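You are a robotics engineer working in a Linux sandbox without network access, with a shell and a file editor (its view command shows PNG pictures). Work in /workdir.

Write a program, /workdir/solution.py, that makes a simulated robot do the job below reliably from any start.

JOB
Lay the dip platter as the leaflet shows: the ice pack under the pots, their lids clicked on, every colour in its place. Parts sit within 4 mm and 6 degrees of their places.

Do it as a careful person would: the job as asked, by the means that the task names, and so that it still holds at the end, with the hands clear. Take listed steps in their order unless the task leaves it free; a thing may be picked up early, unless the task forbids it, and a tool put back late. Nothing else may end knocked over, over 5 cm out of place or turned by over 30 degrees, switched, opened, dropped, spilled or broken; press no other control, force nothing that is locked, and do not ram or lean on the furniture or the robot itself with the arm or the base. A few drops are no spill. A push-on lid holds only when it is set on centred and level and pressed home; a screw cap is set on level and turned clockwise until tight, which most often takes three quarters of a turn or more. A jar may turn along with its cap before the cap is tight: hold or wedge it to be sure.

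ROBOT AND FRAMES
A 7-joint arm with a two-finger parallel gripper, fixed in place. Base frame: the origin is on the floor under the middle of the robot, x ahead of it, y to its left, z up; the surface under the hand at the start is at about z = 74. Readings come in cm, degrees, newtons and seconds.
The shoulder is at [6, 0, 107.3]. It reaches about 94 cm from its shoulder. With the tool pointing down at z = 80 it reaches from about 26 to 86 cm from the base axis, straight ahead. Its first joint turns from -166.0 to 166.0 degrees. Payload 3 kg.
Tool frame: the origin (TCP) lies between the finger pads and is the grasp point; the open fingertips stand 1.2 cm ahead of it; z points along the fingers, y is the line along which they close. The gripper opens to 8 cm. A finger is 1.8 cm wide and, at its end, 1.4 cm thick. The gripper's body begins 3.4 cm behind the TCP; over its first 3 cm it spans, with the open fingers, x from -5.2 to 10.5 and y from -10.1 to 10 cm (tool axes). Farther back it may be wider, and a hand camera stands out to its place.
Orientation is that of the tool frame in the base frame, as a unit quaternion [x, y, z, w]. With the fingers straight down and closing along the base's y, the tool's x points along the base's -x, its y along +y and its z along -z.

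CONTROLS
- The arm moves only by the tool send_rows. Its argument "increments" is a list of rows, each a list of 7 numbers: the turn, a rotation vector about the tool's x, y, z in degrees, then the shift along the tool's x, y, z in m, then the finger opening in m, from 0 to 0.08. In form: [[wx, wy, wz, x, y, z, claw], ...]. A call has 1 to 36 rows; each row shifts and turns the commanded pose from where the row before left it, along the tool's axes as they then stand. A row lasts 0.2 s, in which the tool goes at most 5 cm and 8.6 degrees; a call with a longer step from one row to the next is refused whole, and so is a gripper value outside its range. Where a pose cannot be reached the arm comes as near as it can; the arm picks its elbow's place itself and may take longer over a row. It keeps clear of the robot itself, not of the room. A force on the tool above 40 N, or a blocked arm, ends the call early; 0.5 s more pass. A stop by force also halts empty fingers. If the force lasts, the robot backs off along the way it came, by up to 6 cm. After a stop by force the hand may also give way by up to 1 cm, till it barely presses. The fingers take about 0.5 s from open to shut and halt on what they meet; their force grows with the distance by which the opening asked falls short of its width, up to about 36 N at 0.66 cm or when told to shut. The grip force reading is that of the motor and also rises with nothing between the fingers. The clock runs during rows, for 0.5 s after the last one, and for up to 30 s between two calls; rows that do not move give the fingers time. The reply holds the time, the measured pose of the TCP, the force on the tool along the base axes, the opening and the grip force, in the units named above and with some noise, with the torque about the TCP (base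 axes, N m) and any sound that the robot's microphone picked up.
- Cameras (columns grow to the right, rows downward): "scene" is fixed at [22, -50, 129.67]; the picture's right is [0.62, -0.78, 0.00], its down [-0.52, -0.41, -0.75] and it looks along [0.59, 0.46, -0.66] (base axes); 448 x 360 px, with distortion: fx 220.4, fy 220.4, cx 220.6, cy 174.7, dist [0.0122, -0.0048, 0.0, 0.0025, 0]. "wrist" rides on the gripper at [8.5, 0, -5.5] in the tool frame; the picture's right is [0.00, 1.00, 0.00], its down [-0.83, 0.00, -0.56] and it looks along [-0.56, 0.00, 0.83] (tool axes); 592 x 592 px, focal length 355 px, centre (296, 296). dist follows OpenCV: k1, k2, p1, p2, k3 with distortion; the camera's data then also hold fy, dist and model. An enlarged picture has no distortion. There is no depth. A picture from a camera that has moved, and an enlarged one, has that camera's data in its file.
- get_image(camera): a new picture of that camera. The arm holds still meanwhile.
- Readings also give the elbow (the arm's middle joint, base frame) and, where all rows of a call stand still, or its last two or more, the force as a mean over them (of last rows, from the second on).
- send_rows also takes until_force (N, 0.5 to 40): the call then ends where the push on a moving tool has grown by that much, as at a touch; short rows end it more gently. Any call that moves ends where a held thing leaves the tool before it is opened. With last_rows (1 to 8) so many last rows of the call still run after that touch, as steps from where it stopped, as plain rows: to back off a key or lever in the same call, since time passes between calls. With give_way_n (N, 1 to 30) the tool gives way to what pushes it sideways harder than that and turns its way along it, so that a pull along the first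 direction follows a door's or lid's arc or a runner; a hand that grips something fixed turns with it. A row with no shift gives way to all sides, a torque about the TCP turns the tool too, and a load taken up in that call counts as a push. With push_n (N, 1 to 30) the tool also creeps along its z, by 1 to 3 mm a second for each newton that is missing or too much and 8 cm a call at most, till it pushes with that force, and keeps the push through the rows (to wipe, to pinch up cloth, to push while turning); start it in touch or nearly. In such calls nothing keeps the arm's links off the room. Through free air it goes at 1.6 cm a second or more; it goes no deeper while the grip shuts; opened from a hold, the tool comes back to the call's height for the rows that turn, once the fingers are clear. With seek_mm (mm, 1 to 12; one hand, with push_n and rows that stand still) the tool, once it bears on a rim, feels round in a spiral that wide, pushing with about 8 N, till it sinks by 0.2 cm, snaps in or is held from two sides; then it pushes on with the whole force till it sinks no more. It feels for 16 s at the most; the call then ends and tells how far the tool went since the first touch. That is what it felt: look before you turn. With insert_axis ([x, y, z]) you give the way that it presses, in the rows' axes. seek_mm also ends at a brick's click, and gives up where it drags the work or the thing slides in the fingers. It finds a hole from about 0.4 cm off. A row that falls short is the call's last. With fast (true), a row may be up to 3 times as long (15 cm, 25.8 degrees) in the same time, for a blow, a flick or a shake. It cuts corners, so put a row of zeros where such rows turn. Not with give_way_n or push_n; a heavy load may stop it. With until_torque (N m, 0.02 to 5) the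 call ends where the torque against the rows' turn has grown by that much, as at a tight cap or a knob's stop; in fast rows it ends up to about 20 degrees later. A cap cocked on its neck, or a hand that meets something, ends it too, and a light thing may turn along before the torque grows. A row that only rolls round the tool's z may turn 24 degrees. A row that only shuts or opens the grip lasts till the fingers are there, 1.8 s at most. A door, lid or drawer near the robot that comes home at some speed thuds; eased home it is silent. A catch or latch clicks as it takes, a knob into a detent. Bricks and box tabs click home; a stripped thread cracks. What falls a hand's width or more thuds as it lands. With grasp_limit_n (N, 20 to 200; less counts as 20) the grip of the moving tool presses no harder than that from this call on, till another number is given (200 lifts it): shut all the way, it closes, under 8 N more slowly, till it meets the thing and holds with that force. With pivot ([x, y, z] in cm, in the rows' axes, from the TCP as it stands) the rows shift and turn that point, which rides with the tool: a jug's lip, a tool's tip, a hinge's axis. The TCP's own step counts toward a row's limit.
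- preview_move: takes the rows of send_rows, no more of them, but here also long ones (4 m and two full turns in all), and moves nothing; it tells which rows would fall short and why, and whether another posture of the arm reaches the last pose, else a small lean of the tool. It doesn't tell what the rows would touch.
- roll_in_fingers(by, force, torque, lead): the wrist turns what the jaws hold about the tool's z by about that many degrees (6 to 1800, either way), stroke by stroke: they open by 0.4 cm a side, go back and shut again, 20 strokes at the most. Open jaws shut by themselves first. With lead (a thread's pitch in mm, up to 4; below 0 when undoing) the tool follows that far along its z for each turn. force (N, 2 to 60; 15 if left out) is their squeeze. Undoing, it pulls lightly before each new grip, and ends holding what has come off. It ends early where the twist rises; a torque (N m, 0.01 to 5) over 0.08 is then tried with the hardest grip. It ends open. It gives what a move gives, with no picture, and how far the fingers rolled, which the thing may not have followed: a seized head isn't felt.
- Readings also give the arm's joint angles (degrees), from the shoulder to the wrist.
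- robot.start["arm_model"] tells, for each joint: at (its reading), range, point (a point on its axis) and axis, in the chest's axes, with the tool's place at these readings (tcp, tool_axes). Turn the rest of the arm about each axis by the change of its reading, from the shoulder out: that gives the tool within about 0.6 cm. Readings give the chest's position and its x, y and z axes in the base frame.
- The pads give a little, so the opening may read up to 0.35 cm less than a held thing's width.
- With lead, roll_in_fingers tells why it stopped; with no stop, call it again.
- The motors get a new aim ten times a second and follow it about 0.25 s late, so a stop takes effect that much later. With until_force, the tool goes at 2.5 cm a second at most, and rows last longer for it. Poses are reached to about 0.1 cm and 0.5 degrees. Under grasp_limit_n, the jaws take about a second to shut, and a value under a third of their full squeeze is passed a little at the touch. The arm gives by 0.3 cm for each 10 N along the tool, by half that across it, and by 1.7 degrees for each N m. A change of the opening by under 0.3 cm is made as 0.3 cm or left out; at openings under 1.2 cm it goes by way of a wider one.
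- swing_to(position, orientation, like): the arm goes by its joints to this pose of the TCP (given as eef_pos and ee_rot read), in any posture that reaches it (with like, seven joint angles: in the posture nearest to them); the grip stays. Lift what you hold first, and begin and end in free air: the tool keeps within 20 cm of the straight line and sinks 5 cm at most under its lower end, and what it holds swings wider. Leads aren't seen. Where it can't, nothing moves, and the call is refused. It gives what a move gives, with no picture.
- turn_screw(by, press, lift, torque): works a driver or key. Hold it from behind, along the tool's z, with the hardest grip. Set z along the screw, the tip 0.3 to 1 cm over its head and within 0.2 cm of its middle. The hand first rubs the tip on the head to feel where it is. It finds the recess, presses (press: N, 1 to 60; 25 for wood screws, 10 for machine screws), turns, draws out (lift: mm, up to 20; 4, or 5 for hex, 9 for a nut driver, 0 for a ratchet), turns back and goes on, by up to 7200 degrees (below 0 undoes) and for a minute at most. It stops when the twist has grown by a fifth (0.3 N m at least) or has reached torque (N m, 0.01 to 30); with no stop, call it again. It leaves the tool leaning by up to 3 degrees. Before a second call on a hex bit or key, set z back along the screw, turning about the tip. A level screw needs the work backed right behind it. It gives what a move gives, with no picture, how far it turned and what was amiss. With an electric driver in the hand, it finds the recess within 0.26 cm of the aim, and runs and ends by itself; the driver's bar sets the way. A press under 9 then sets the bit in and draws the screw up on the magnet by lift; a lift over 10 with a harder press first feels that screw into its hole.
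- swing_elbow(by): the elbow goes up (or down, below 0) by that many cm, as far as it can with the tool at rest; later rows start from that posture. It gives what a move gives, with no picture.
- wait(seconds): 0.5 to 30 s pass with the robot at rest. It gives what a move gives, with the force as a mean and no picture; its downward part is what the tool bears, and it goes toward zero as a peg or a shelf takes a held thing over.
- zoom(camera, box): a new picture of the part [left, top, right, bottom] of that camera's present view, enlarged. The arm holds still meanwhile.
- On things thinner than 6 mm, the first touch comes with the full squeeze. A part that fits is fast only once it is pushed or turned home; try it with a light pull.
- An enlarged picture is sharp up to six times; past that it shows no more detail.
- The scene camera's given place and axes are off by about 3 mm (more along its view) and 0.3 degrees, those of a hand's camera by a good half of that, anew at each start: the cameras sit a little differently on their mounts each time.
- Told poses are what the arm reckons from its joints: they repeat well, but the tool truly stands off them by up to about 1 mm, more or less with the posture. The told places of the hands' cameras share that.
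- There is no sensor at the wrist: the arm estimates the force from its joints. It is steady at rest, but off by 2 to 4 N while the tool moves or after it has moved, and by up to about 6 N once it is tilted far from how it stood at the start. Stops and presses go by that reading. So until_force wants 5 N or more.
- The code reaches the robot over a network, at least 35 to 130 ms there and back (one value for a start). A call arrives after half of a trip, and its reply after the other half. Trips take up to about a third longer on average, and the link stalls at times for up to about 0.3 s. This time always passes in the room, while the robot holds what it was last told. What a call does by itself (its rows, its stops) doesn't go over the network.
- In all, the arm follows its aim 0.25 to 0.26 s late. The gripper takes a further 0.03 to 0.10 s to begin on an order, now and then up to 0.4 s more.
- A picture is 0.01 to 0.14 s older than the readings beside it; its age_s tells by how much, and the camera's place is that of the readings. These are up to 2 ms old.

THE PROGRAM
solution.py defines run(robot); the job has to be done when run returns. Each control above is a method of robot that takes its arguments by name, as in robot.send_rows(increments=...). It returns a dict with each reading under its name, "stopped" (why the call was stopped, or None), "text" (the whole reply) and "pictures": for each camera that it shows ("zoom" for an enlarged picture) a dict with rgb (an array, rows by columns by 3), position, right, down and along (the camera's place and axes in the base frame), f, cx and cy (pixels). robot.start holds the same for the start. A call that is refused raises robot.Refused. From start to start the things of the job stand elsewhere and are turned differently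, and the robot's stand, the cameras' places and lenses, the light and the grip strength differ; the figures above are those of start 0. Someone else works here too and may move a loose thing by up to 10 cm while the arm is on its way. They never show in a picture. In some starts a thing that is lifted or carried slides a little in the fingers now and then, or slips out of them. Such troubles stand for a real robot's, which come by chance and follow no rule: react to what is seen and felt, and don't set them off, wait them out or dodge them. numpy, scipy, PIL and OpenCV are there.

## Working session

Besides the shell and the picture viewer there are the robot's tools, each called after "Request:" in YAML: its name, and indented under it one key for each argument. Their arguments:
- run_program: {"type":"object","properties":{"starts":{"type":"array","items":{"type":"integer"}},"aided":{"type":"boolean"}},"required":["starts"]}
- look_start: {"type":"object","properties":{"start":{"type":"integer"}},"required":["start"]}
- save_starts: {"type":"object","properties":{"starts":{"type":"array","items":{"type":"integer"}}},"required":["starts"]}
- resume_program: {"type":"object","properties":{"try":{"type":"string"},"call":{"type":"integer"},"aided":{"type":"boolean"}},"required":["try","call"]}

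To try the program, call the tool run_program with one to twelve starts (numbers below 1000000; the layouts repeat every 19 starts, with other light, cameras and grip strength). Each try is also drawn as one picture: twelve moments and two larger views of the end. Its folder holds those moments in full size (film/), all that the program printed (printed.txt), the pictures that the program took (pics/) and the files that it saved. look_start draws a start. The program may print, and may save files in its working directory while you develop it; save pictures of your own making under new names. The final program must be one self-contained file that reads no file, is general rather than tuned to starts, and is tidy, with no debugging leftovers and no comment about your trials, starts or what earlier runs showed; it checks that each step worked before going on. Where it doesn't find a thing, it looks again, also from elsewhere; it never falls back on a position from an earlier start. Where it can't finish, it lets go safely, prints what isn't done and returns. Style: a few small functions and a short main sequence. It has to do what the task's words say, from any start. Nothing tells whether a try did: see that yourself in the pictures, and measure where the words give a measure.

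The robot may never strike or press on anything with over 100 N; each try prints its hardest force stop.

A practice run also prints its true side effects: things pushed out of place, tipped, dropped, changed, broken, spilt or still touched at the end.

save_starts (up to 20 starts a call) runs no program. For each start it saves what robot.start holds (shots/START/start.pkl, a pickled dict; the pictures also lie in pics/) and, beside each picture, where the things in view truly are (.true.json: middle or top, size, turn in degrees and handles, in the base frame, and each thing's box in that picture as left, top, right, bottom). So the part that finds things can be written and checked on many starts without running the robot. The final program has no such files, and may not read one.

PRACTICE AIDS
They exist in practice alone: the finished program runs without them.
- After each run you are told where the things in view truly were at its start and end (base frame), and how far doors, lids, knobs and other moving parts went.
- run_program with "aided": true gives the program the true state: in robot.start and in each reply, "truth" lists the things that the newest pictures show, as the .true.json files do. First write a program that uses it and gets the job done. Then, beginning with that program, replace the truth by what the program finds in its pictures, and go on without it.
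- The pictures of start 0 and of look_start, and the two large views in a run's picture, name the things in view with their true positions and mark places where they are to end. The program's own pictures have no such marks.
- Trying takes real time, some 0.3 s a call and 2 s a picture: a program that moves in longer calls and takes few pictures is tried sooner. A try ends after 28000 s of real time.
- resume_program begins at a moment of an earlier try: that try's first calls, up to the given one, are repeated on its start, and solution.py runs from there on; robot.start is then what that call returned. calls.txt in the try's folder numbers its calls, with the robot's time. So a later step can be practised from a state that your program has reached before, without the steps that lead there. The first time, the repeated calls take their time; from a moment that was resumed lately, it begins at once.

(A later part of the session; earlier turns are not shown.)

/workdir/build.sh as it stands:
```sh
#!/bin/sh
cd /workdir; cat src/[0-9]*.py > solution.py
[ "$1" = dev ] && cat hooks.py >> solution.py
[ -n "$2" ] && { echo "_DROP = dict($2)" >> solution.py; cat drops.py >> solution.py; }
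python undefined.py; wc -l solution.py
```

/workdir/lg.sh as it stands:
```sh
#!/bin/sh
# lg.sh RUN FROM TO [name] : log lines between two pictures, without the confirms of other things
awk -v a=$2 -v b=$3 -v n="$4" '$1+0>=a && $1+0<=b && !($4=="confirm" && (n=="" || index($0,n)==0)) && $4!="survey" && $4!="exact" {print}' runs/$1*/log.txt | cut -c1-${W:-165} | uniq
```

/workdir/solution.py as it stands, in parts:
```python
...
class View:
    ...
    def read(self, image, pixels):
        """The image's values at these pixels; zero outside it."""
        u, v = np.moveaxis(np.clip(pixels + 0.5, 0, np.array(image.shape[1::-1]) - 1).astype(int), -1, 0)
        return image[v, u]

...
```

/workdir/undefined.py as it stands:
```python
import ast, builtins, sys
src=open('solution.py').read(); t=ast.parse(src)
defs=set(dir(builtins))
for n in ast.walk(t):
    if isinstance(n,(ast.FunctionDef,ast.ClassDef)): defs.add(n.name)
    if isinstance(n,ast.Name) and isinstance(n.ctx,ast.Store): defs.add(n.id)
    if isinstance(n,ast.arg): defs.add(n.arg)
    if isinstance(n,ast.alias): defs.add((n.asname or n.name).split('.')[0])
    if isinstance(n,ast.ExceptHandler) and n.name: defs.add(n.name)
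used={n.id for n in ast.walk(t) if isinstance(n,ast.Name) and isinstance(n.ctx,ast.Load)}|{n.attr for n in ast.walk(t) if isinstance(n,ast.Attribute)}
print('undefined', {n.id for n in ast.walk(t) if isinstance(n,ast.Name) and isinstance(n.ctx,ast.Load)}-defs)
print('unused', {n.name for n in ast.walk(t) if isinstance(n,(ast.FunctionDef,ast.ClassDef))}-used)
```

```bash
cd /workdir && W=150 ./lg.sh 051_start132 0 99 lid | head -48; ./build.sh dev "lid=1,stop='spoon',limit=2100"
```

```text
  2 c9 t387 confirm lid True [0.74, 0.76, 0.69] [  4.41 -16.86   0.8 ]  
  3 c14 t393 TOP UPTURNED -0.9999999989471883
  3 c14 t393 plan lid PARK pick [84. -0.  0.] put [-29.  -0.  -0.] open 7.5
  5 c22 t410 confirm lid True [0.73, 0.85, 0.74] [  4.47 -16.88   2.15]  
  5 c22 t410 plan lid PARK pick [84. -0. -0.] put [-29.  -0.  -0.] open 7.5
  5 c26 t424   lower (np.float64(3.0), 0.4) left 0.09 F [-0.1  0.4  2.6]
  7 c34 t436   inhand [0.43, 0.88, 0.55, 0.69, 0.88, 0.7]  w 5.45 
  7 c38 t442   lower (1.6,) left 0.04 F [-0.1 -0.4  1.7]
  7 c38 t442   go_in 0.03999999999999204 dz -0.07
  8 c42 t446 confirm lid True [0.87, 0.88] [ 4.87 -8.64  9.45]  off 1.03 114.6
  8 c42 t446   base True q 0.88 vis 0.00 [ 4.93 -8.68  2.63] ERR [-0.08  0.07  0.  ] yaw 58.5 tilt 0/0
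  8 c42 t446 CHECK lid off 1.03 114.6
  8 c42 t446 plan lid PARK pick [91. 59.  0.] put [120. -52. -30.] open 7.5
 10 c50 t462 confirm lid True [0.82, 0.83] [ 5.04 -8.78  9.35]  off 0.94 114.6
 10 c50 t462 plan lid PARK pick [91. 61.  0.] put [120. -52. -30.] open 7.5
 10 c54 t473   lower (np.float64(3.0), 0.4) left 0.01 F [ 1.3 -2.3 -0.3]
 12 c63 t486   inhand [0.07, 0.62, 0.52, 0.57, 0.69, 0.71]  w 5.47 
 12 c67 t493   lower (1.6,) left -0.03 F [ 1.7  3.4 -0.1]
 12 c67 t493   go_in -0.030000000000001137 dz -0.09
 13 c71 t497 confirm lid False [0.16] [-19.75   2.57  -0.  ]  
 13 c71 t497 confirm lid False [0.29] [-19.75   2.57  -0.  ]  
 13 c71 t497   !! check it is not where it was put
 13 c71 t497 recover
 19 c98 t538 search lid True [0.15, 0.11, 0.79, 0.75, 0.69] [-20.53   4.25  -0.  ] 
 21 c106 t556 confirm lid True [0.72, 0.72, 0.72] [-20.6    4.32  -0.  ]  
 22 c110 t562 TOP upright 0.9999999984343108
 22 c110 t562 confirm lid True [0.86, 0.87, 0.87] [ -0.6 -35.5   0.8]  
 22 c110 t562 confirm lid True [0.8, 0.82, 0.78] [ -0.55 -20.53   0.79]  
 22 c110 t562 plan lid  pick [-1. -0. -0.] put [ 1. -0.  0.] open 7.5
 24 c118 t582 confirm lid True [0.81, 0.81, 0.75] [-20.59   4.29  -0.  ]  
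 24 c118 t582 plan lid  pick [-1.  0. -0.] put [ 1. -0.  0.] open 7.5
 24 c122 t591   lower (np.float64(3.0), 0.4) left 0.05 F [-0.7  0.1  1. ]
 26 c130 t601   inhand [0.37, 0.95, 0.75, 0.75, 0.93, 0.93]  w 5.45 
 26 c130 t601   base True q 0.92 vis 0.58 [ 5.   -8.71  2.57] ERR [ 0.02  0.03 -0.08] yaw 58.5 tilt 0/0
 26 c134 t607   lower (1.1, 0.2) left 0.03 F [0.9 0.3 1.6]
 26 c138 t611     send_rows stopped in row 2: the force on the tool changed by None F [0.8, -0.6, 2.5] w 5.45 [ 5.02 -8.79  8.55]
 26 c138 t611   lower (np.float64(0.35074935194588475), 0.2) left 0.20 F [ 0.8 -0.6  2.5]
 26 c138 t611   go_in 0.2007493519458734 dz 0.10
 27 c142 t616 confirm lid True [0.88, 0.88, 0.77] [ 5.01 -8.82  7.02]  off 0.10 0.0
 27 c142 t616   base True q 0.77 vis 0.00 [ 5.   -8.71  2.57] ERR [ 0.02  0.13 -0.08] yaw 59.5 tilt 0/0
 27 c142 t616 CHECK lid off 0.10 0.0
 27 c142 t616 press_on
 27 c148 t627     send_rows stopped in row 8: the force on the tool changed by None F [0.8, -0.3, 2.2] w 0.93 [ 5.15 -8.84  9.74]
 27 c148 t627   lower (1.6, 0.2) left 0.86 F [ 0.8 -0.3  2.2]
 27 c153 t630     send_rows None snap F [-3.5, 0.5, 20.4] w 0.93 [ 5.19 -8.84  9.61]
undefined set()
unused {'__getattr__', '__init__'}
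1893 solution.py
```

Request:
run_program:
  starts: [136,137,138,139,141,143]
  aided: true

```text
start 136: the program ran to its end; ended at 823 s after 456 calls; force stops 0; side effects: none; picture: runs/052_start136/film.png
truly, at the start (base frame, cm): bamboo platter middle [68.1, 15.5, 76.4], turned -90.0 degrees; ice pack middle [66.7, 46.0, 75.7], turned -90.0 degrees; pot holder middle [75.5, 46.0, 77.2], turned -90.0 degrees; blue dip pot middle [75.9, -5.0, 77.4], turned -90.0 degrees; green dip pot middle [78.6, -12.0, 77.4], turned 6.0 degrees; red dip pot middle [82.2, -19.9, 77.0], turned 152.0 degrees; dip spoon middle [76.1, -26.5, 80.4], turned -90.0 degrees; dip spoon middle [68.6, -26.5, 80.4], turned -90.0 degrees; white divider middle [60.5, 52.5, 76.2], turned -90.0 degrees; white divider middle [60.5, 39.5, 76.2], turned -90.0 degrees; white divider middle [56.5, 52.5, 76.2], turned -90.0 degrees; white divider middle [56.5, 39.5, 76.2], turned -90.0 degrees; carrot bundle middle [48.1, -27.4, 75.7], turned 10.0 degrees; cucumber bundle middle [58.7, -26.0, 76.5], turned -90.0 degrees; red pepper bundle middle [58.7, -9.5, 76.5], turned -90.0 degrees; white radish bundle middle [58.7, -4.0, 76.5], turned -90.0 degrees
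truly, at the end (base frame, cm): bamboo platter middle [68.3, 15.5, 76.4], turned -90.0 degrees; ice pack middle [73.4, 15.5, 75.7], turned -91.0 degrees; pot holder middle [73.3, 15.5, 79.4], turned -90.0 degrees; blue dip pot middle [73.1, 15.5, 79.2], turned -95.0 degrees; green dip pot middle [73.2, 24.3, 79.2], turned 17.0 degrees; red dip pot middle [73.3, 6.6, 79.2], turned 121.0 degrees; dip spoon middle [76.1, -26.5, 80.4], turned -90.0 degrees; dip spoon middle [68.6, -26.5, 80.4], turned -90.0 degrees; white divider middle [60.5, 52.5, 76.2], turned -90.0 degrees; white divider middle [60.5, 39.5, 76.2], turned -90.0 degrees; white divider middle [56.5, 52.5, 76.2], turned -90.0 degrees; white divider middle [56.5, 39.5, 76.2], turned -90.0 degrees; carrot bundle middle [48.1, -27.4, 75.7], turned 10.0 degrees; cucumber bundle middle [58.7, -26.0, 76.5], turned -90.0 degrees; red pepper bundle middle [58.7, -9.5, 76.5], turned -90.0 degrees; white radish bundle middle [58.7, -4.0, 76.5], turned -90.0 degrees
red pot: the fingers did not close on it
lid: dropped on purpose
  top 1.00
lid: dropped on purpose
  top 1.00
Not finished: stop here. Not laid: spoon, spoon, divider, divider, divider, divider, carrot bundle, cucumber bundle, pepper bundle, radish bundle, corn bundle.
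pics 78 calls 456 real 1481

start 137: the program ran to its end; ended at 855 s after 464 calls; force stops 0; side effects: none; picture: runs/052_start137/film.png
truly, at the start (base frame, cm): bamboo platter middle [68.1, 20.5, 76.4], turned -90.0 degrees; ice pack middle [66.7, 51.0, 75.7], turned -90.0 degrees; pot holder middle [75.5, 51.0, 77.2], turned -90.0 degrees; blue dip pot middle [75.9, 0.0, 77.4], turned -90.0 degrees; green dip pot middle [75.9, -7.5, 77.4], turned -90.0 degrees; red dip pot middle [75.9, -15.0, 77.4], turned -90.0 degrees; dip spoon middle [76.1, -21.5, 80.4], turned -90.0 degrees; dip spoon middle [68.6, -21.5, 80.4], turned -90.0 degrees; white divider middle [60.5, 57.5, 76.2], turned -90.0 degrees; white divider middle [60.5, 44.5, 76.2], turned -90.0 degrees; white divider middle [56.5, 57.5, 76.2], turned -90.0 degrees; white divider middle [56.5, 44.5, 76.2], turned -90.0 degrees; carrot bundle middle [58.7, -10.0, 76.5], turned -90.0 degrees; cucumber bundle middle [58.7, -21.0, 76.5], turned -90.0 degrees; red pepper bundle middle [58.7, -4.5, 76.5], turned -90.0 degrees; white radish bundle middle [58.7, 1.0, 76.5], turned -90.0 degrees
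truly, at the end (base frame, cm): bamboo platter middle [68.1, 20.5, 76.4], turned -90.0 degrees; ice pack middle [73.0, 20.6, 75.7], turned -91.0 degrees; pot holder middle [73.1, 20.5, 79.4], turned -90.0 degrees; blue dip pot middle [73.0, 20.5, 79.2], turned -76.0 degrees; green dip pot middle [73.0, 29.4, 79.2], turned -88.0 degrees; red dip pot middle [73.0, 11.9, 79.2], turned 51.0 degrees; dip spoon middle [76.1, -21.5, 80.4], turned -90.0 degrees; dip spoon middle [68.6, -21.5, 80.4], turned -90.0 degrees; white divider middle [60.5, 57.5, 76.2], turned -90.0 degrees; white divider middle [60.5, 44.5, 76.2], turned -90.0 degrees; white divider middle [56.5, 57.5, 76.2], turned -90.0 degrees; white divider middle [56.5, 44.5, 76.2], turned -90.0 degrees; carrot bundle middle [58.7, -10.0, 76.5], turned -90.0 degrees; cucumber bundle middle [58.7, -21.0, 76.6], turned -90.0 degrees; red pepper bundle middle [58.7, -4.5, 76.6], turned -90.0 degrees; white radish bundle middle [58.7, 1.0, 76.6], turned -90.0 degrees
lid: dropped on purpose
  top 1.00
lid: dropped on purpose
  top 1.00
lid: dropped on purpose
  top 0.69
Not finished: stop here. Not laid: spoon, spoon, divider, divider, divider, divider, carrot bundle, cucumber bundle, pepper bundle, radish bundle, corn bundle.
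pics 79 calls 464 real 1529

start 138: the program ran to its end; ended at 1175 s after 618 calls; force stops 0; side effects: none; picture: runs/052_start138/film.png
truly, at the start (base frame, cm): bamboo platter middle [68.1, 10.5, 76.4], turned -90.0 degrees; ice pack middle [66.7, 41.0, 75.7], turned -90.0 degrees; pot holder middle [75.5, 41.0, 77.2], turned -90.0 degrees; blue dip pot middle [77.0, -7.7, 77.4], turned 96.0 degrees; green dip pot middle [75.9, -17.5, 77.4], turned -90.0 degrees; red dip pot middle [81.2, -24.5, 77.2], turned 143.0 degrees; dip spoon middle [76.1, -31.5, 80.4], turned -90.0 degrees; dip spoon middle [68.6, -31.5, 80.4], turned -90.0 degrees; white divider middle [60.5, 47.5, 76.2], turned -90.0 degrees; white divider middle [60.5, 34.5, 76.2], turned -90.0 degrees; white divider middle [56.5, 47.5, 76.2], turned -90.0 degrees; white divider middle [56.5, 34.5, 76.2], turned -90.0 degrees; carrot bundle middle [45.2, -19.1, 75.7], turned 132.0 degrees; cucumber bundle middle [58.7, -31.0, 76.5], turned -90.0 degrees; red pepper bundle middle [58.7, -14.5, 76.5], turned -90.0 degrees; white radish bundle middle [58.7, -9.0, 76.5], turned -90.0 degrees
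truly, at the end (base frame, cm): bamboo platter middle [68.1, 10.5, 76.4], turned -90.0 degrees; ice pack middle [73.1, 10.5, 75.7], turned -89.0 degrees; pot holder middle [73.1, 10.5, 79.4], turned -90.0 degrees; blue dip pot middle [73.3, 10.5, 79.2], turned -153.0 degrees; green dip pot middle [73.1, 19.2, 79.2], turned -76.0 degrees; red dip pot middle [73.2, 1.8, 79.2], turned -11.0 degrees; dip spoon middle [45.4, 18.4, 74.5], turned 6.0 degrees; dip spoon middle [68.6, -31.5, 80.4], turned -90.0 degrees; white divider middle [60.5, 47.5, 76.2], turned -90.0 degrees; white divider middle [60.5, 34.5, 76.2], turned -90.0 degrees; white divider middle [56.5, 47.5, 76.2], turned -90.0 degrees; white divider middle [56.5, 34.5, 76.2], turned -90.0 degrees; carrot bundle middle [45.2, -19.1, 75.7], turned 132.0 degrees; cucumber bundle middle [58.7, -31.0, 76.6], turned -90.0 degrees; red pepper bundle middle [58.7, -14.5, 76.6], turned -90.0 degrees; white radish bundle middle [58.7, -9.0, 76.6], turned -90.0 degrees
red pot: it slipped out of the fingers
spoon: it slipped out of the fingers
lid: dropped on purpose
  top 1.00
lid: the fingers did not close on it
  top 1.00
lid: dropped on purpose
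  top 1.00
lid: dropped on purpose
  top 1.00
Not finished: stop here. Not laid: spoon, spoon, divider, divider, divider, divider, carrot bundle, cucumber bundle, pepper bundle, radish bundle, corn bundle.
pics 112 calls 618 real 1964

start 139: the program ran to its end; ended at 1158 s after 549 calls; force stops 0; side effects: none; picture: runs/052_start139/film.png
truly, at the start (base frame, cm): bamboo platter middle [68.1, 0.5, 76.4], turned -90.0 degrees; ice pack middle [66.7, 31.0, 75.7], turned -90.0 degrees; pot holder middle [75.5, 31.0, 77.2], turned -90.0 degrees; blue dip pot middle [75.9, -20.0, 77.4], turned -90.0 degrees; green dip pot middle [75.9, -27.5, 77.4], turned -90.0 degrees; red dip pot middle [81.4, -35.0, 77.1], turned 166.0 degrees; dip spoon middle [76.1, -41.5, 80.4], turned -90.0 degrees; dip spoon middle [68.6, -41.5, 80.4], turned -90.0 degrees; white divider middle [60.5, 37.5, 76.2], turned -90.0 degrees; white divider middle [60.5, 24.5, 76.2], turned -90.0 degrees; white divider middle [56.5, 37.5, 76.2], turned -90.0 degrees; white divider middle [56.5, 24.5, 76.2], turned -90.0 degrees; carrot bundle middle [58.7, -30.0, 76.5], turned -90.0 degrees; cucumber bundle middle [56.3, -41.6, 76.5], turned 111.0 degrees; red pepper bundle middle [58.7, -24.5, 76.5], turned -90.0 degrees; white radish bundle middle [58.7, -19.0, 76.5], turned -90.0 degrees
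truly, at the end (base frame, cm): bamboo platter middle [68.4, 0.5, 76.4], turned -90.0 degrees; pot holder middle [73.4, 0.5, 79.4], turned -90.0 degrees; blue dip pot middle [73.3, 0.4, 79.2], turned -67.0 degrees; green dip pot middle [73.5, 9.2, 79.2], turned -89.0 degrees; red dip pot middle [73.4, -8.3, 79.2], turned -148.0 degrees; dip spoon middle [76.1, -41.5, 80.4], turned -90.0 degrees; dip spoon middle [68.6, -41.5, 80.4], turned -90.0 degrees; white divider middle [60.5, 37.5, 76.2], turned -90.0 degrees; white divider middle [60.5, 24.5, 76.2], turned -90.0 degrees; white divider middle [56.5, 37.5, 76.2], turned -90.0 degrees; white divider middle [56.5, 24.5, 76.2], turned -90.0 degrees; carrot bundle middle [58.7, -30.0, 76.5], turned -90.0 degrees; cucumber bundle middle [56.3, -41.6, 76.5], turned 111.0 degrees; red pepper bundle middle [58.7, -24.5, 76.6], turned -90.0 degrees; white radish bundle middle [58.7, -19.0, 76.6], turned -90.0 degrees; baby corn bundle middle [45.3, -33.4, 75.7], turned -112.0 degrees
untangle False [-123.0, -36.8, 114.3, 107.3, 26.9, 68.2, -54.2]
lid: dropped on purpose
untangle False [-123.3, -37.6, 113.9, 105.5, 33.6, 74.3, -22.0]
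  top -1.00
lid: the fingers cannot get at it
untangle False [-121.7, -39.9, 111.3, 105.3, 43.4, 76.8, 9.1]
FAILED the lid is lost
Not finished: stop here. Not laid: lid, lid, spoon, spoon, divider, divider, divider, divider, carrot bundle, cucumber bundle, pepper bundle, radish bundle, corn bundle.
pics 109 calls 549 real 1927

start 141: the program ran to its end; ended at 1126 s after 603 calls; force stops 0; side effects: none; picture: runs/052_start141/film.png
truly, at the start (base frame, cm): bamboo platter middle [47.8, 55.6, 76.4], turned -45.0 degrees; ice pack middle [25.2, 76.2, 75.7], turned -45.0 degrees; pot holder middle [31.5, 82.4, 77.2], turned -45.0 degrees; blue dip pot middle [69.2, 47.4, 77.4], turned -39.0 degrees; green dip pot middle [73.1, 41.3, 77.4], turned -45.0 degrees; red dip pot middle [81.8, 40.3, 77.1], turned -38.0 degrees; dip spoon middle [83.2, 31.5, 80.4], turned -45.0 degrees; dip spoon middle [77.9, 26.2, 80.4], turned -45.0 degrees; white divider middle [16.3, 76.4, 76.2], turned -45.0 degrees; white divider middle [25.5, 67.2, 76.2], turned -45.0 degrees; white divider middle [13.4, 73.5, 76.2], turned -45.0 degrees; white divider middle [22.6, 64.3, 76.2], turned -45.0 degrees; carrot bundle middle [62.7, 27.4, 76.5], turned -45.0 degrees; cucumber bundle middle [66.4, 19.9, 76.5], turned 43.0 degrees; red pepper bundle middle [58.8, 31.3, 76.5], turned -45.0 degrees; white radish bundle middle [54.9, 35.1, 76.5], turned -45.0 degrees
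truly, at the end (base frame, cm): bamboo platter middle [47.7, 55.5, 76.4], turned -45.0 degrees; ice pack middle [51.2, 59.1, 75.7], turned -45.0 degrees; pot holder middle [51.4, 59.1, 79.4], turned -45.0 degrees; blue dip pot middle [51.5, 59.2, 79.2], turned -16.0 degrees; green dip pot middle [45.4, 65.4, 79.2], turned -9.0 degrees; red dip pot middle [57.6, 52.9, 79.2], turned 115.0 degrees; dip spoon middle [83.2, 31.5, 80.4], turned -45.0 degrees; dip spoon middle [77.9, 26.2, 80.4], turned -45.0 degrees; white divider middle [16.3, 76.4, 76.2], turned -45.0 degrees; white divider middle [25.5, 67.2, 76.2], turned -45.0 degrees; white divider middle [13.4, 73.5, 76.2], turned -45.0 degrees; white divider middle [22.6, 64.3, 76.2], turned -45.0 degrees; carrot bundle middle [62.7, 27.4, 76.6], turned -45.0 degrees; cucumber bundle middle [66.4, 19.9, 76.6], turned 43.0 degrees; red pepper bundle middle [58.8, 31.3, 76.6], turned -45.0 degrees; white radish bundle middle [55.0, 35.1, 76.6], turned -45.0 degrees
untangle False [126.4, -40.6, -58.7, 119.9, -30.1, 92.4, 28.2]
pot holder: it slipped out of the fingers
lid: dropped on purpose
  top 0.94
lid: dropped on purpose
  top -1.00
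lid: it is not where it was put
  top 1.00
Not finished: stop here. Not laid: spoon, spoon, divider, divider, divider, divider, carrot bundle, cucumber bundle, pepper bundle, radish bundle, corn bundle.
pics 107 calls 603 real 1844

start 143: the program ran to its end; ended at 1144 s after 647 calls; force stops 0; side effects: none; picture: runs/052_start143/film.png
truly, at the start (base frame, cm): bamboo platter middle [51.3, 52.0, 76.4], turned -45.0 degrees; ice pack middle [28.8, 72.6, 75.7], turned -45.0 degrees; pot holder middle [35.0, 78.8, 77.2], turned -45.0 degrees; blue dip pot middle [71.3, 43.1, 77.4], turned -45.0 degrees; green dip pot middle [76.7, 37.8, 77.4], turned -45.0 degrees; red dip pot middle [86.1, 35.5, 77.2], turned -136.0 degrees; dip spoon middle [86.7, 28.0, 80.4], turned -45.0 degrees; dip spoon middle [81.4, 22.7, 80.4], turned -45.0 degrees; white divider middle [19.8, 72.8, 76.2], turned -45.0 degrees; white divider middle [29.0, 63.6, 76.2], turned -45.0 degrees; white divider middle [17.0, 70.0, 76.2], turned -45.0 degrees; white divider middle [26.2, 60.8, 76.2], turned -45.0 degrees; carrot bundle middle [67.0, 20.8, 76.5], turned -143.0 degrees; cucumber bundle middle [57.7, 17.0, 75.7], turned -148.0 degrees; red pepper bundle middle [62.4, 27.7, 76.5], turned -45.0 degrees; white radish bundle middle [58.5, 31.6, 76.5], turned -45.0 degrees
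truly, at the end (base frame, cm): bamboo platter middle [51.4, 52.1, 76.4], turned -45.0 degrees; ice pack middle [54.9, 55.6, 75.7], turned -46.0 degrees; pot holder middle [55.0, 55.7, 79.4], turned -45.0 degrees; blue dip pot middle [54.9, 55.7, 79.2], turned 67.0 degrees; green dip pot middle [48.6, 61.9, 79.2], turned 32.0 degrees; red dip pot middle [61.2, 49.6, 79.2], turned 4.0 degrees; white divider middle [19.8, 72.8, 76.2], turned -45.0 degrees; white divider middle [29.0, 63.6, 76.2], turned -45.0 degrees; white divider middle [17.0, 70.0, 76.2], turned -45.0 degrees; white divider middle [26.2, 60.8, 76.2], turned -45.0 degrees; carrot bundle middle [67.0, 20.8, 76.6], turned -143.0 degrees; cucumber bundle middle [57.7, 17.0, 75.7], turned -148.0 degrees; red pepper bundle middle [62.4, 27.7, 76.6], turned -45.0 degrees; white radish bundle middle [58.5, 31.6, 76.6], turned -45.0 degrees; baby corn bundle middle [72.4, 11.7, 76.5], turned 32.0 degrees; clear pot lid middle [54.9, 55.7, 81.7], turned 13.0 degrees
pot holder: it does not go in
red pot: the arm fell short
untangle True [29.6, 72.4, -12.2, 54.1, -59.5, 15.0, -110.8]
lid: dropped on purpose
  top 1.00
lid: dropped on purpose
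  top 1.00
lid: it slipped out of the fingers
  top 1.00
Not finished: stop here. Not laid: spoon, spoon, divider, divider, divider, divider, carrot bundle, cucumber bundle, pepper bundle, radish bundle, corn bundle.
pics 114 calls 647 real 1854
```

```bash
cd /workdir && ./build.sh && cp -r src src_v13 && n=$(grep -m1 "DROP lid" runs/052_start139/log.txt | awk '{print $1}'); W=150 ./lg.sh 052_start139 $n 999 lid | head -36; echo == 143; W=170 ./lg.sh 052_start143 16 50 holder | grep -v "search" | head -64
```

```text
undefined set()
unused {'__init__', 'run'}
1749 solution.py
 44 c266 t472 DROP lid [ 4.61 -3.78 12.39]
 44 c266 t472   !! travel dropped on purpose
 44 c266 t472   !! put_down dropped on purpose
 44 c266 t472 recover
 50 c293 t512 search lid False [0.08, 0.09, 0.06, 0.3, 0.41, 0.39, 0.35, 0.39] [ 4.52 -3.92 12.16] 
 56 c318 t569 search lid True [0.11, 0.18, 0.53, 0.21, 0.35, 0.29, 0.45, 0.39] [ 4.4  -1.01  7.  ] 
 58 c326 t604 confirm lid False [0.33] [ 4.4  -1.01  7.  ]  off 1.68 114.6
 64 c351 t641 search lid False [0.09, 0.06, 0.13, 0.31, 0.3, 0.32, 0.34, 0.22] [ 4.41 -1.08  6.98] 
 64 c354 t674   joints [-16.9, 1.5, 50.5, 120.9, -2.0, 83.4, -0.3]
 70 c376 t704 search lid False [0.09, 0.11, 0.3, 0.41, 0.29, 0.36, 0.34, 0.24] [ 4.4  -1.    7.03] 
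 70 c379 t735   joints [-39.5, -14.4, 61.8, 131.0, 34.1, 74.6, 40.3]
 71 c383 t740   joints [-11.2, 37.2, 48.7, 91.9, -17.2, 67.5, 74.8]
 72 c387 t746   joints [-42.6, 26.3, 48.5, 107.6, -13.2, 64.6, 46.0]
 76 c401 t766 search lid False [0.14, 0.09, 0.23, 0.24, 0.28, 0.32, 0.25, 0.13] [ 4.37 -1.1   6.98] 
 76 c401 t766   !! survey the lid was not found
 76 c405 t796   joints [-56.2, -9.2, 82.1, 123.2, 19.2, 82.2, 17.2]
 77 c409 t801   joints [-108.8, -42.3, 121.4, 89.6, 39.0, 82.2, 5.7]
 78 c413 t807   joints [-123.3, -37.6, 114.0, 105.5, 33.6, 74.3, -22.1]
 79 c415 t808 UNTANGLE False [-123.3, -37.6, 113.9, 105.5, 33.6, 74.3, -22.0]
 79 c417 t815   untangled [-58.8, -28.2, -0.9, 145.4, -0.5, 62.7, -59.5]
 82 c429 t835 search lid False [0.36, 0.15, 0.09, 0.11, 0.36, 0.14, 0.33, 0.29] [ 4.42 -0.99  7.16] 
 82 c432 t863   joints [-13.0, 1.2, 46.1, 120.9, -1.5, 83.3, -0.9]
 88 c454 t893 search lid True [0.12, 0.11, 0.09, 0.53, 0.37, 0.26, 0.46, 0.37] [ 4.52 -0.99  7.01] 
 90 c462 t932 confirm lid True [0.55, 0.57, 0.48] [ 5.06 -0.3   7.01]  off 1.37 114.6
 91 c466 t937 TOP UPTURNED -0.999999961322994
 91 c466 t937 confirm lid True [0.56, 0.56, 0.52] [ 5.43 -8.88  6.99]  off 0.21 0.0
 91 c466 t937 confirm lid True [0.7, 0.7, 0.67] [ -0.53 -20.55   0.79]  
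 91 c466 t937 plan lid NONE
 91 c466 t937   !! freeing_stroke the fingers cannot get at it
 91 c466 t937 recover
 91 c471 t976   joints [-22.5, -1.5, 50.4, 123.6, 12.7, 80.0, 23.0]
 97 c493 t1006 search lid False [0.11, 0.25, 0.19, 0.37, 0.28, 0.12, 0.39, 0.3] [ 5.05 -0.37  6.99] 
 97 c496 t1032   joints [-32.0, 2.1, 65.9, 120.7, -2.5, 83.5, 0.0]
 98 c500 t1036   joints [-14.5, 37.6, 52.0, 91.2, -29.2, 78.6, 9.1]
 99 c504 t1042   joints [-44.1, 26.9, 49.7, 106.6, -28.1, 69.0, -17.5]
100 c508 t1049   joints [-31.1, 46.9, 49.1, 81.5, -58.1, 69.2, -84.5]
== 143
 16 c76 t151   base True q 0.85 vis 0.40 [0.14 0.05 0.06] ERR [0.07 0.09 0.03] yaw -0.1 tilt 0/0
 16 c76 t151 CHECK ice pack off 0.10 0.5
 16 c76 t151 plan pot holder  pick [75. 14. -4.] put [75. 14. -4.] open 2.8
 17 c80 t158 confirm pot holder True [0.94, 0.93, 0.39] [ 7.45 30.57  1.94] ERR [0.07 0.14 0.1 ] yaw -0.0 tilt 0/0 
 17 c80 t158 plan pot holder  pick [75. 15. -4.] put [75. 14. -4.] open 2.8
 17 c82 t163   lower (np.float64(3.0), 0.4) left 0.01 F [ 0.1  0.  -0.1]
 19 c90 t172   inhand [0.15, 0.92, 0.59, 0.57, 0.88, 0.89]  w 1.72 ERR [0.03 0.1  0.09] yaw 0.1 tilt 0/0
 19 c90 t172   base True q 0.84 vis 0.24 [0.13 0.06 0.06] ERR [0.07 0.1  0.03] yaw -0.2 tilt 0/0
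 19 c94 t179     send_rows stopped in row 5: the force on the tool changed by None F [-1.2, -0.9, -0.3] w 1.72 [ 4.89 -4.51  6.91]
 19 c94 t179   lower (np.float32(1.6020082),) left 1.00 F [-1.2 -0.9 -0.3]
 19 c94 t179   go_in 1.0020082235336218 dz 0.87
 20 c99 t184   inhand [0.15, 0.92, 0.59, 0.5, 0.82, 0.89]  w 1.72 ERR [0.1  0.13 0.13] yaw -0.1 tilt 1/1
 20 c99 t184   base True q 0.84 vis 0.25 [0.16 0.07 0.09] ERR [0.09 0.1  0.06] yaw -0.1 tilt 0/0
 20 c103 t191     send_rows stopped in row 6: the force on the tool changed by None F [0.4, 0.2, -0.9] w 1.72 [ 5.21 -4.47  6.9 ]
 20 c103 t191   lower (np.float32(1.6020364),) left 0.90 F [ 0.4  0.2 -0.9]
 20 c103 t191   go_in 0.9020363569259757 dz 0.84
 21 c108 t195   inhand [0.17, 0.92, 0.59, 0.4, 0.69, 0.89]  w 1.72 ERR [0.13 0.08 0.15] yaw 0.1 tilt 1/1
 21 c108 t195   base True q 0.84 vis 0.25 [0.16 0.06 0.1 ] ERR [0.09 0.09 0.06] yaw -0.1 tilt 0/0
 21 c110 t200     send_rows stopped in row 6: the force on the tool changed by None F [0.7, -0.2, -1.1] w 1.7 [ 4.83 -4.31  6.88]
 21 c110 t200   lower (np.float32(1.6020254),) left 0.93 F [ 0.7 -0.2 -1.1]
 21 c110 t200   go_in 0.932025389671324 dz 0.81
 22 c115 t205   inhand [0.18, 0.92, 0.58, 0.36, 0.59, 0.89]  w 1.7 ERR [0.11 0.13 0.13] yaw 0.2 tilt 1/1
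 22 c115 t205   base True q 0.84 vis 0.24 [0.16 0.07 0.09] ERR [0.09 0.11 0.06] yaw -0.2 tilt 0/0
 22 c117 t210     send_rows stopped in row 5: the force on the tool changed by None F [0.9, 0.8, 0.2] w 1.7 [ 4.75 -4.47  6.85]
 22 c117 t210   lower (np.float32(1.6020216),) left 0.87 F [0.9 0.8 0.2]
 22 c117 t210   go_in 0.8720215749740561 dz 0.79
 22 c118 t212   !! put_down it does not go in
 22 c118 t212 recover
 22 c118 t212 put_aside
 23 c123 t219   inhand [0.12, 0.92, 0.37, 0.36, 0.46, 0.89]  w 1.7 ERR [0.07 0.07 0.1 ] yaw -0.4 tilt 0/1
 23 c127 t226     send_rows stopped in row 7: the force on the tool changed by None F [1.0, 1.7, -0.6] w 1.7 [-31.15   4.47   2.06]
 23 c127 t226   lower (1.6,) left 0.15 F [ 1.   1.7 -0.6]
 23 c127 t226   go_in 0.14999999999999147 dz 0.10
 31 c164 t282 confirm pot holder True [0.93, 0.94, 0.92] [-31.08   8.93   0.01] ERR [0.04 0.01 0.02] yaw -0.4 tilt 0/0 
 31 c164 t282 plan pot holder  pick [76. -0. -0.] put [75.  0.  0.] open 3.8
 33 c172 t299 confirm pot holder True [0.91, 0.91, 0.89] [-31.07   8.96   0.01] ERR [0.06 0.04 0.02] yaw -0.5 tilt 0/0 
 33 c172 t299 plan pot holder  pick [76.  0.  0.] put [75.  0.  0.] open 3.8
 33 c176 t306   lower (np.float64(3.0), 0.4) left 0.06 F [-1.   1.6 -2.1]
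 35 c184 t316   inhand [0.21, 0.93, 0.5, 0.53, 0.83, 0.84]  w 1.72 ERR [0.02 0.08 0.11] yaw -0.5 tilt 0/0
 35 c184 t316   base True q 0.87 vis 0.24 [0.14 0.06 0.02] ERR [0.07 0.08 0.03] yaw -0.1 tilt 0/0
 35 c188 t323     send_rows stopped in row 7: the force on the tool changed by None F [-0.3, 1.5, -1.1] w 1.72 [5.15 4.46 6.14]
 35 c188 t323   lower (np.float32(1.6020092),) left 0.17 F [-0.3  1.5 -1.1]
 35 c188 t323   go_in 0.17200917720793996 dz 0.05
 36 c192 t328 confirm pot holder True [0.89, 0.89, 0.86] [5.17 0.13 4.02] ERR [0.08 0.07 0.04] yaw 0.2 tilt 0/0 off 0.08 0.3
 36 c192 t328   base True q 0.89 vis 0.37 [0.13 0.07 0.  ] ERR [0.06 0.09 0.02] yaw -0.1 tilt 0/0
 36 c192 t328 CHECK pot holder off 0.08 0.3
 36 c192 t328 plan red pot NONE
 36 c192 t328 plan blue pot  pick [-6. -1. -7.] put [105.   7.   2.] open 5.8
 37 c196 t338 plan blue pot  pick [-6. -1. -7.] put [105.   7.   2.] open 5.8
 37 c199 t346   lower (np.float64(3.0), 0.4) left 0.03 F [-1.3  1.2 -1.1]
 39 c207 t359   inhand [0.31, 0.77, 0.5, 0.51, 0.82, 0.83]  w 4.77 ERR [0.01 0.15 0.03] yaw -6.8 tilt 1/0
 39 c207 t359   base True q 0.94 vis 0.48 [5.13 0.14 4.07] ERR [0.04 0.08 0.08] yaw 0.3 tilt 0/0
 39 c211 t366   lower (np.float32(2.6489575),) left 0.12 F [-0.7  0.5 -1.3]
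 39 c211 t366   go_in 0.11895749092101937 dz -0.01
 40 c215 t370   base True q 0.94 vis 0.62 [5.14 0.1  4.06] ERR [0.04 0.04 0.08] yaw 0.3 tilt 0/0
 40 c215 t370 CHECK blue pot off 0.15 0.0
 40 c215 t370 plan red pot NONE
 40 c215 t370 plan green pot  pick [27.  3. -7.] put [105.   7.   2.] open 5.8
 41 c219 t380 plan green pot  pick [28.  3. -7.] put [105.   7.   2.] open 5.8
 41 c223 t388   lower (np.float64(3.0), 0.4) left 0.00 F [ 0.1  0.7 -1.3]
 43 c232 t400   inhand [0.29, 0.75, 0.49, 0.49, 0.77, 0.81]  w 4.79 ERR [0.07 0.07 0.06] yaw -3.0 tilt 1/0
 43 c232 t400   base True q 0.94 vis 0.29 [5.11 0.12 4.09] ERR [0.02 0.07 0.11] yaw 0.2 tilt 0/0
 43 c236 t407   lower (np.float32(2.6519725),) left 0.03 F [-0.6  0.1 -1.6]
 43 c236 t407   go_in 0.03197253227234853 dz -0.05
```

```bash
cd /workdir && ./build.sh && wc -l solution.py && grep -inE "truth|pickle|debug" solution.py; python -c "import ast;ast.parse(open('solution.py').read())" && cp solution.py final_v3.py && md5sum solution.py
```

```text
undefined set()
unused {'__init__', 'run'}
1749 solution.py
1749 solution.py
c6468d5b9651e35b3eead78e89359c90  solution.py
```

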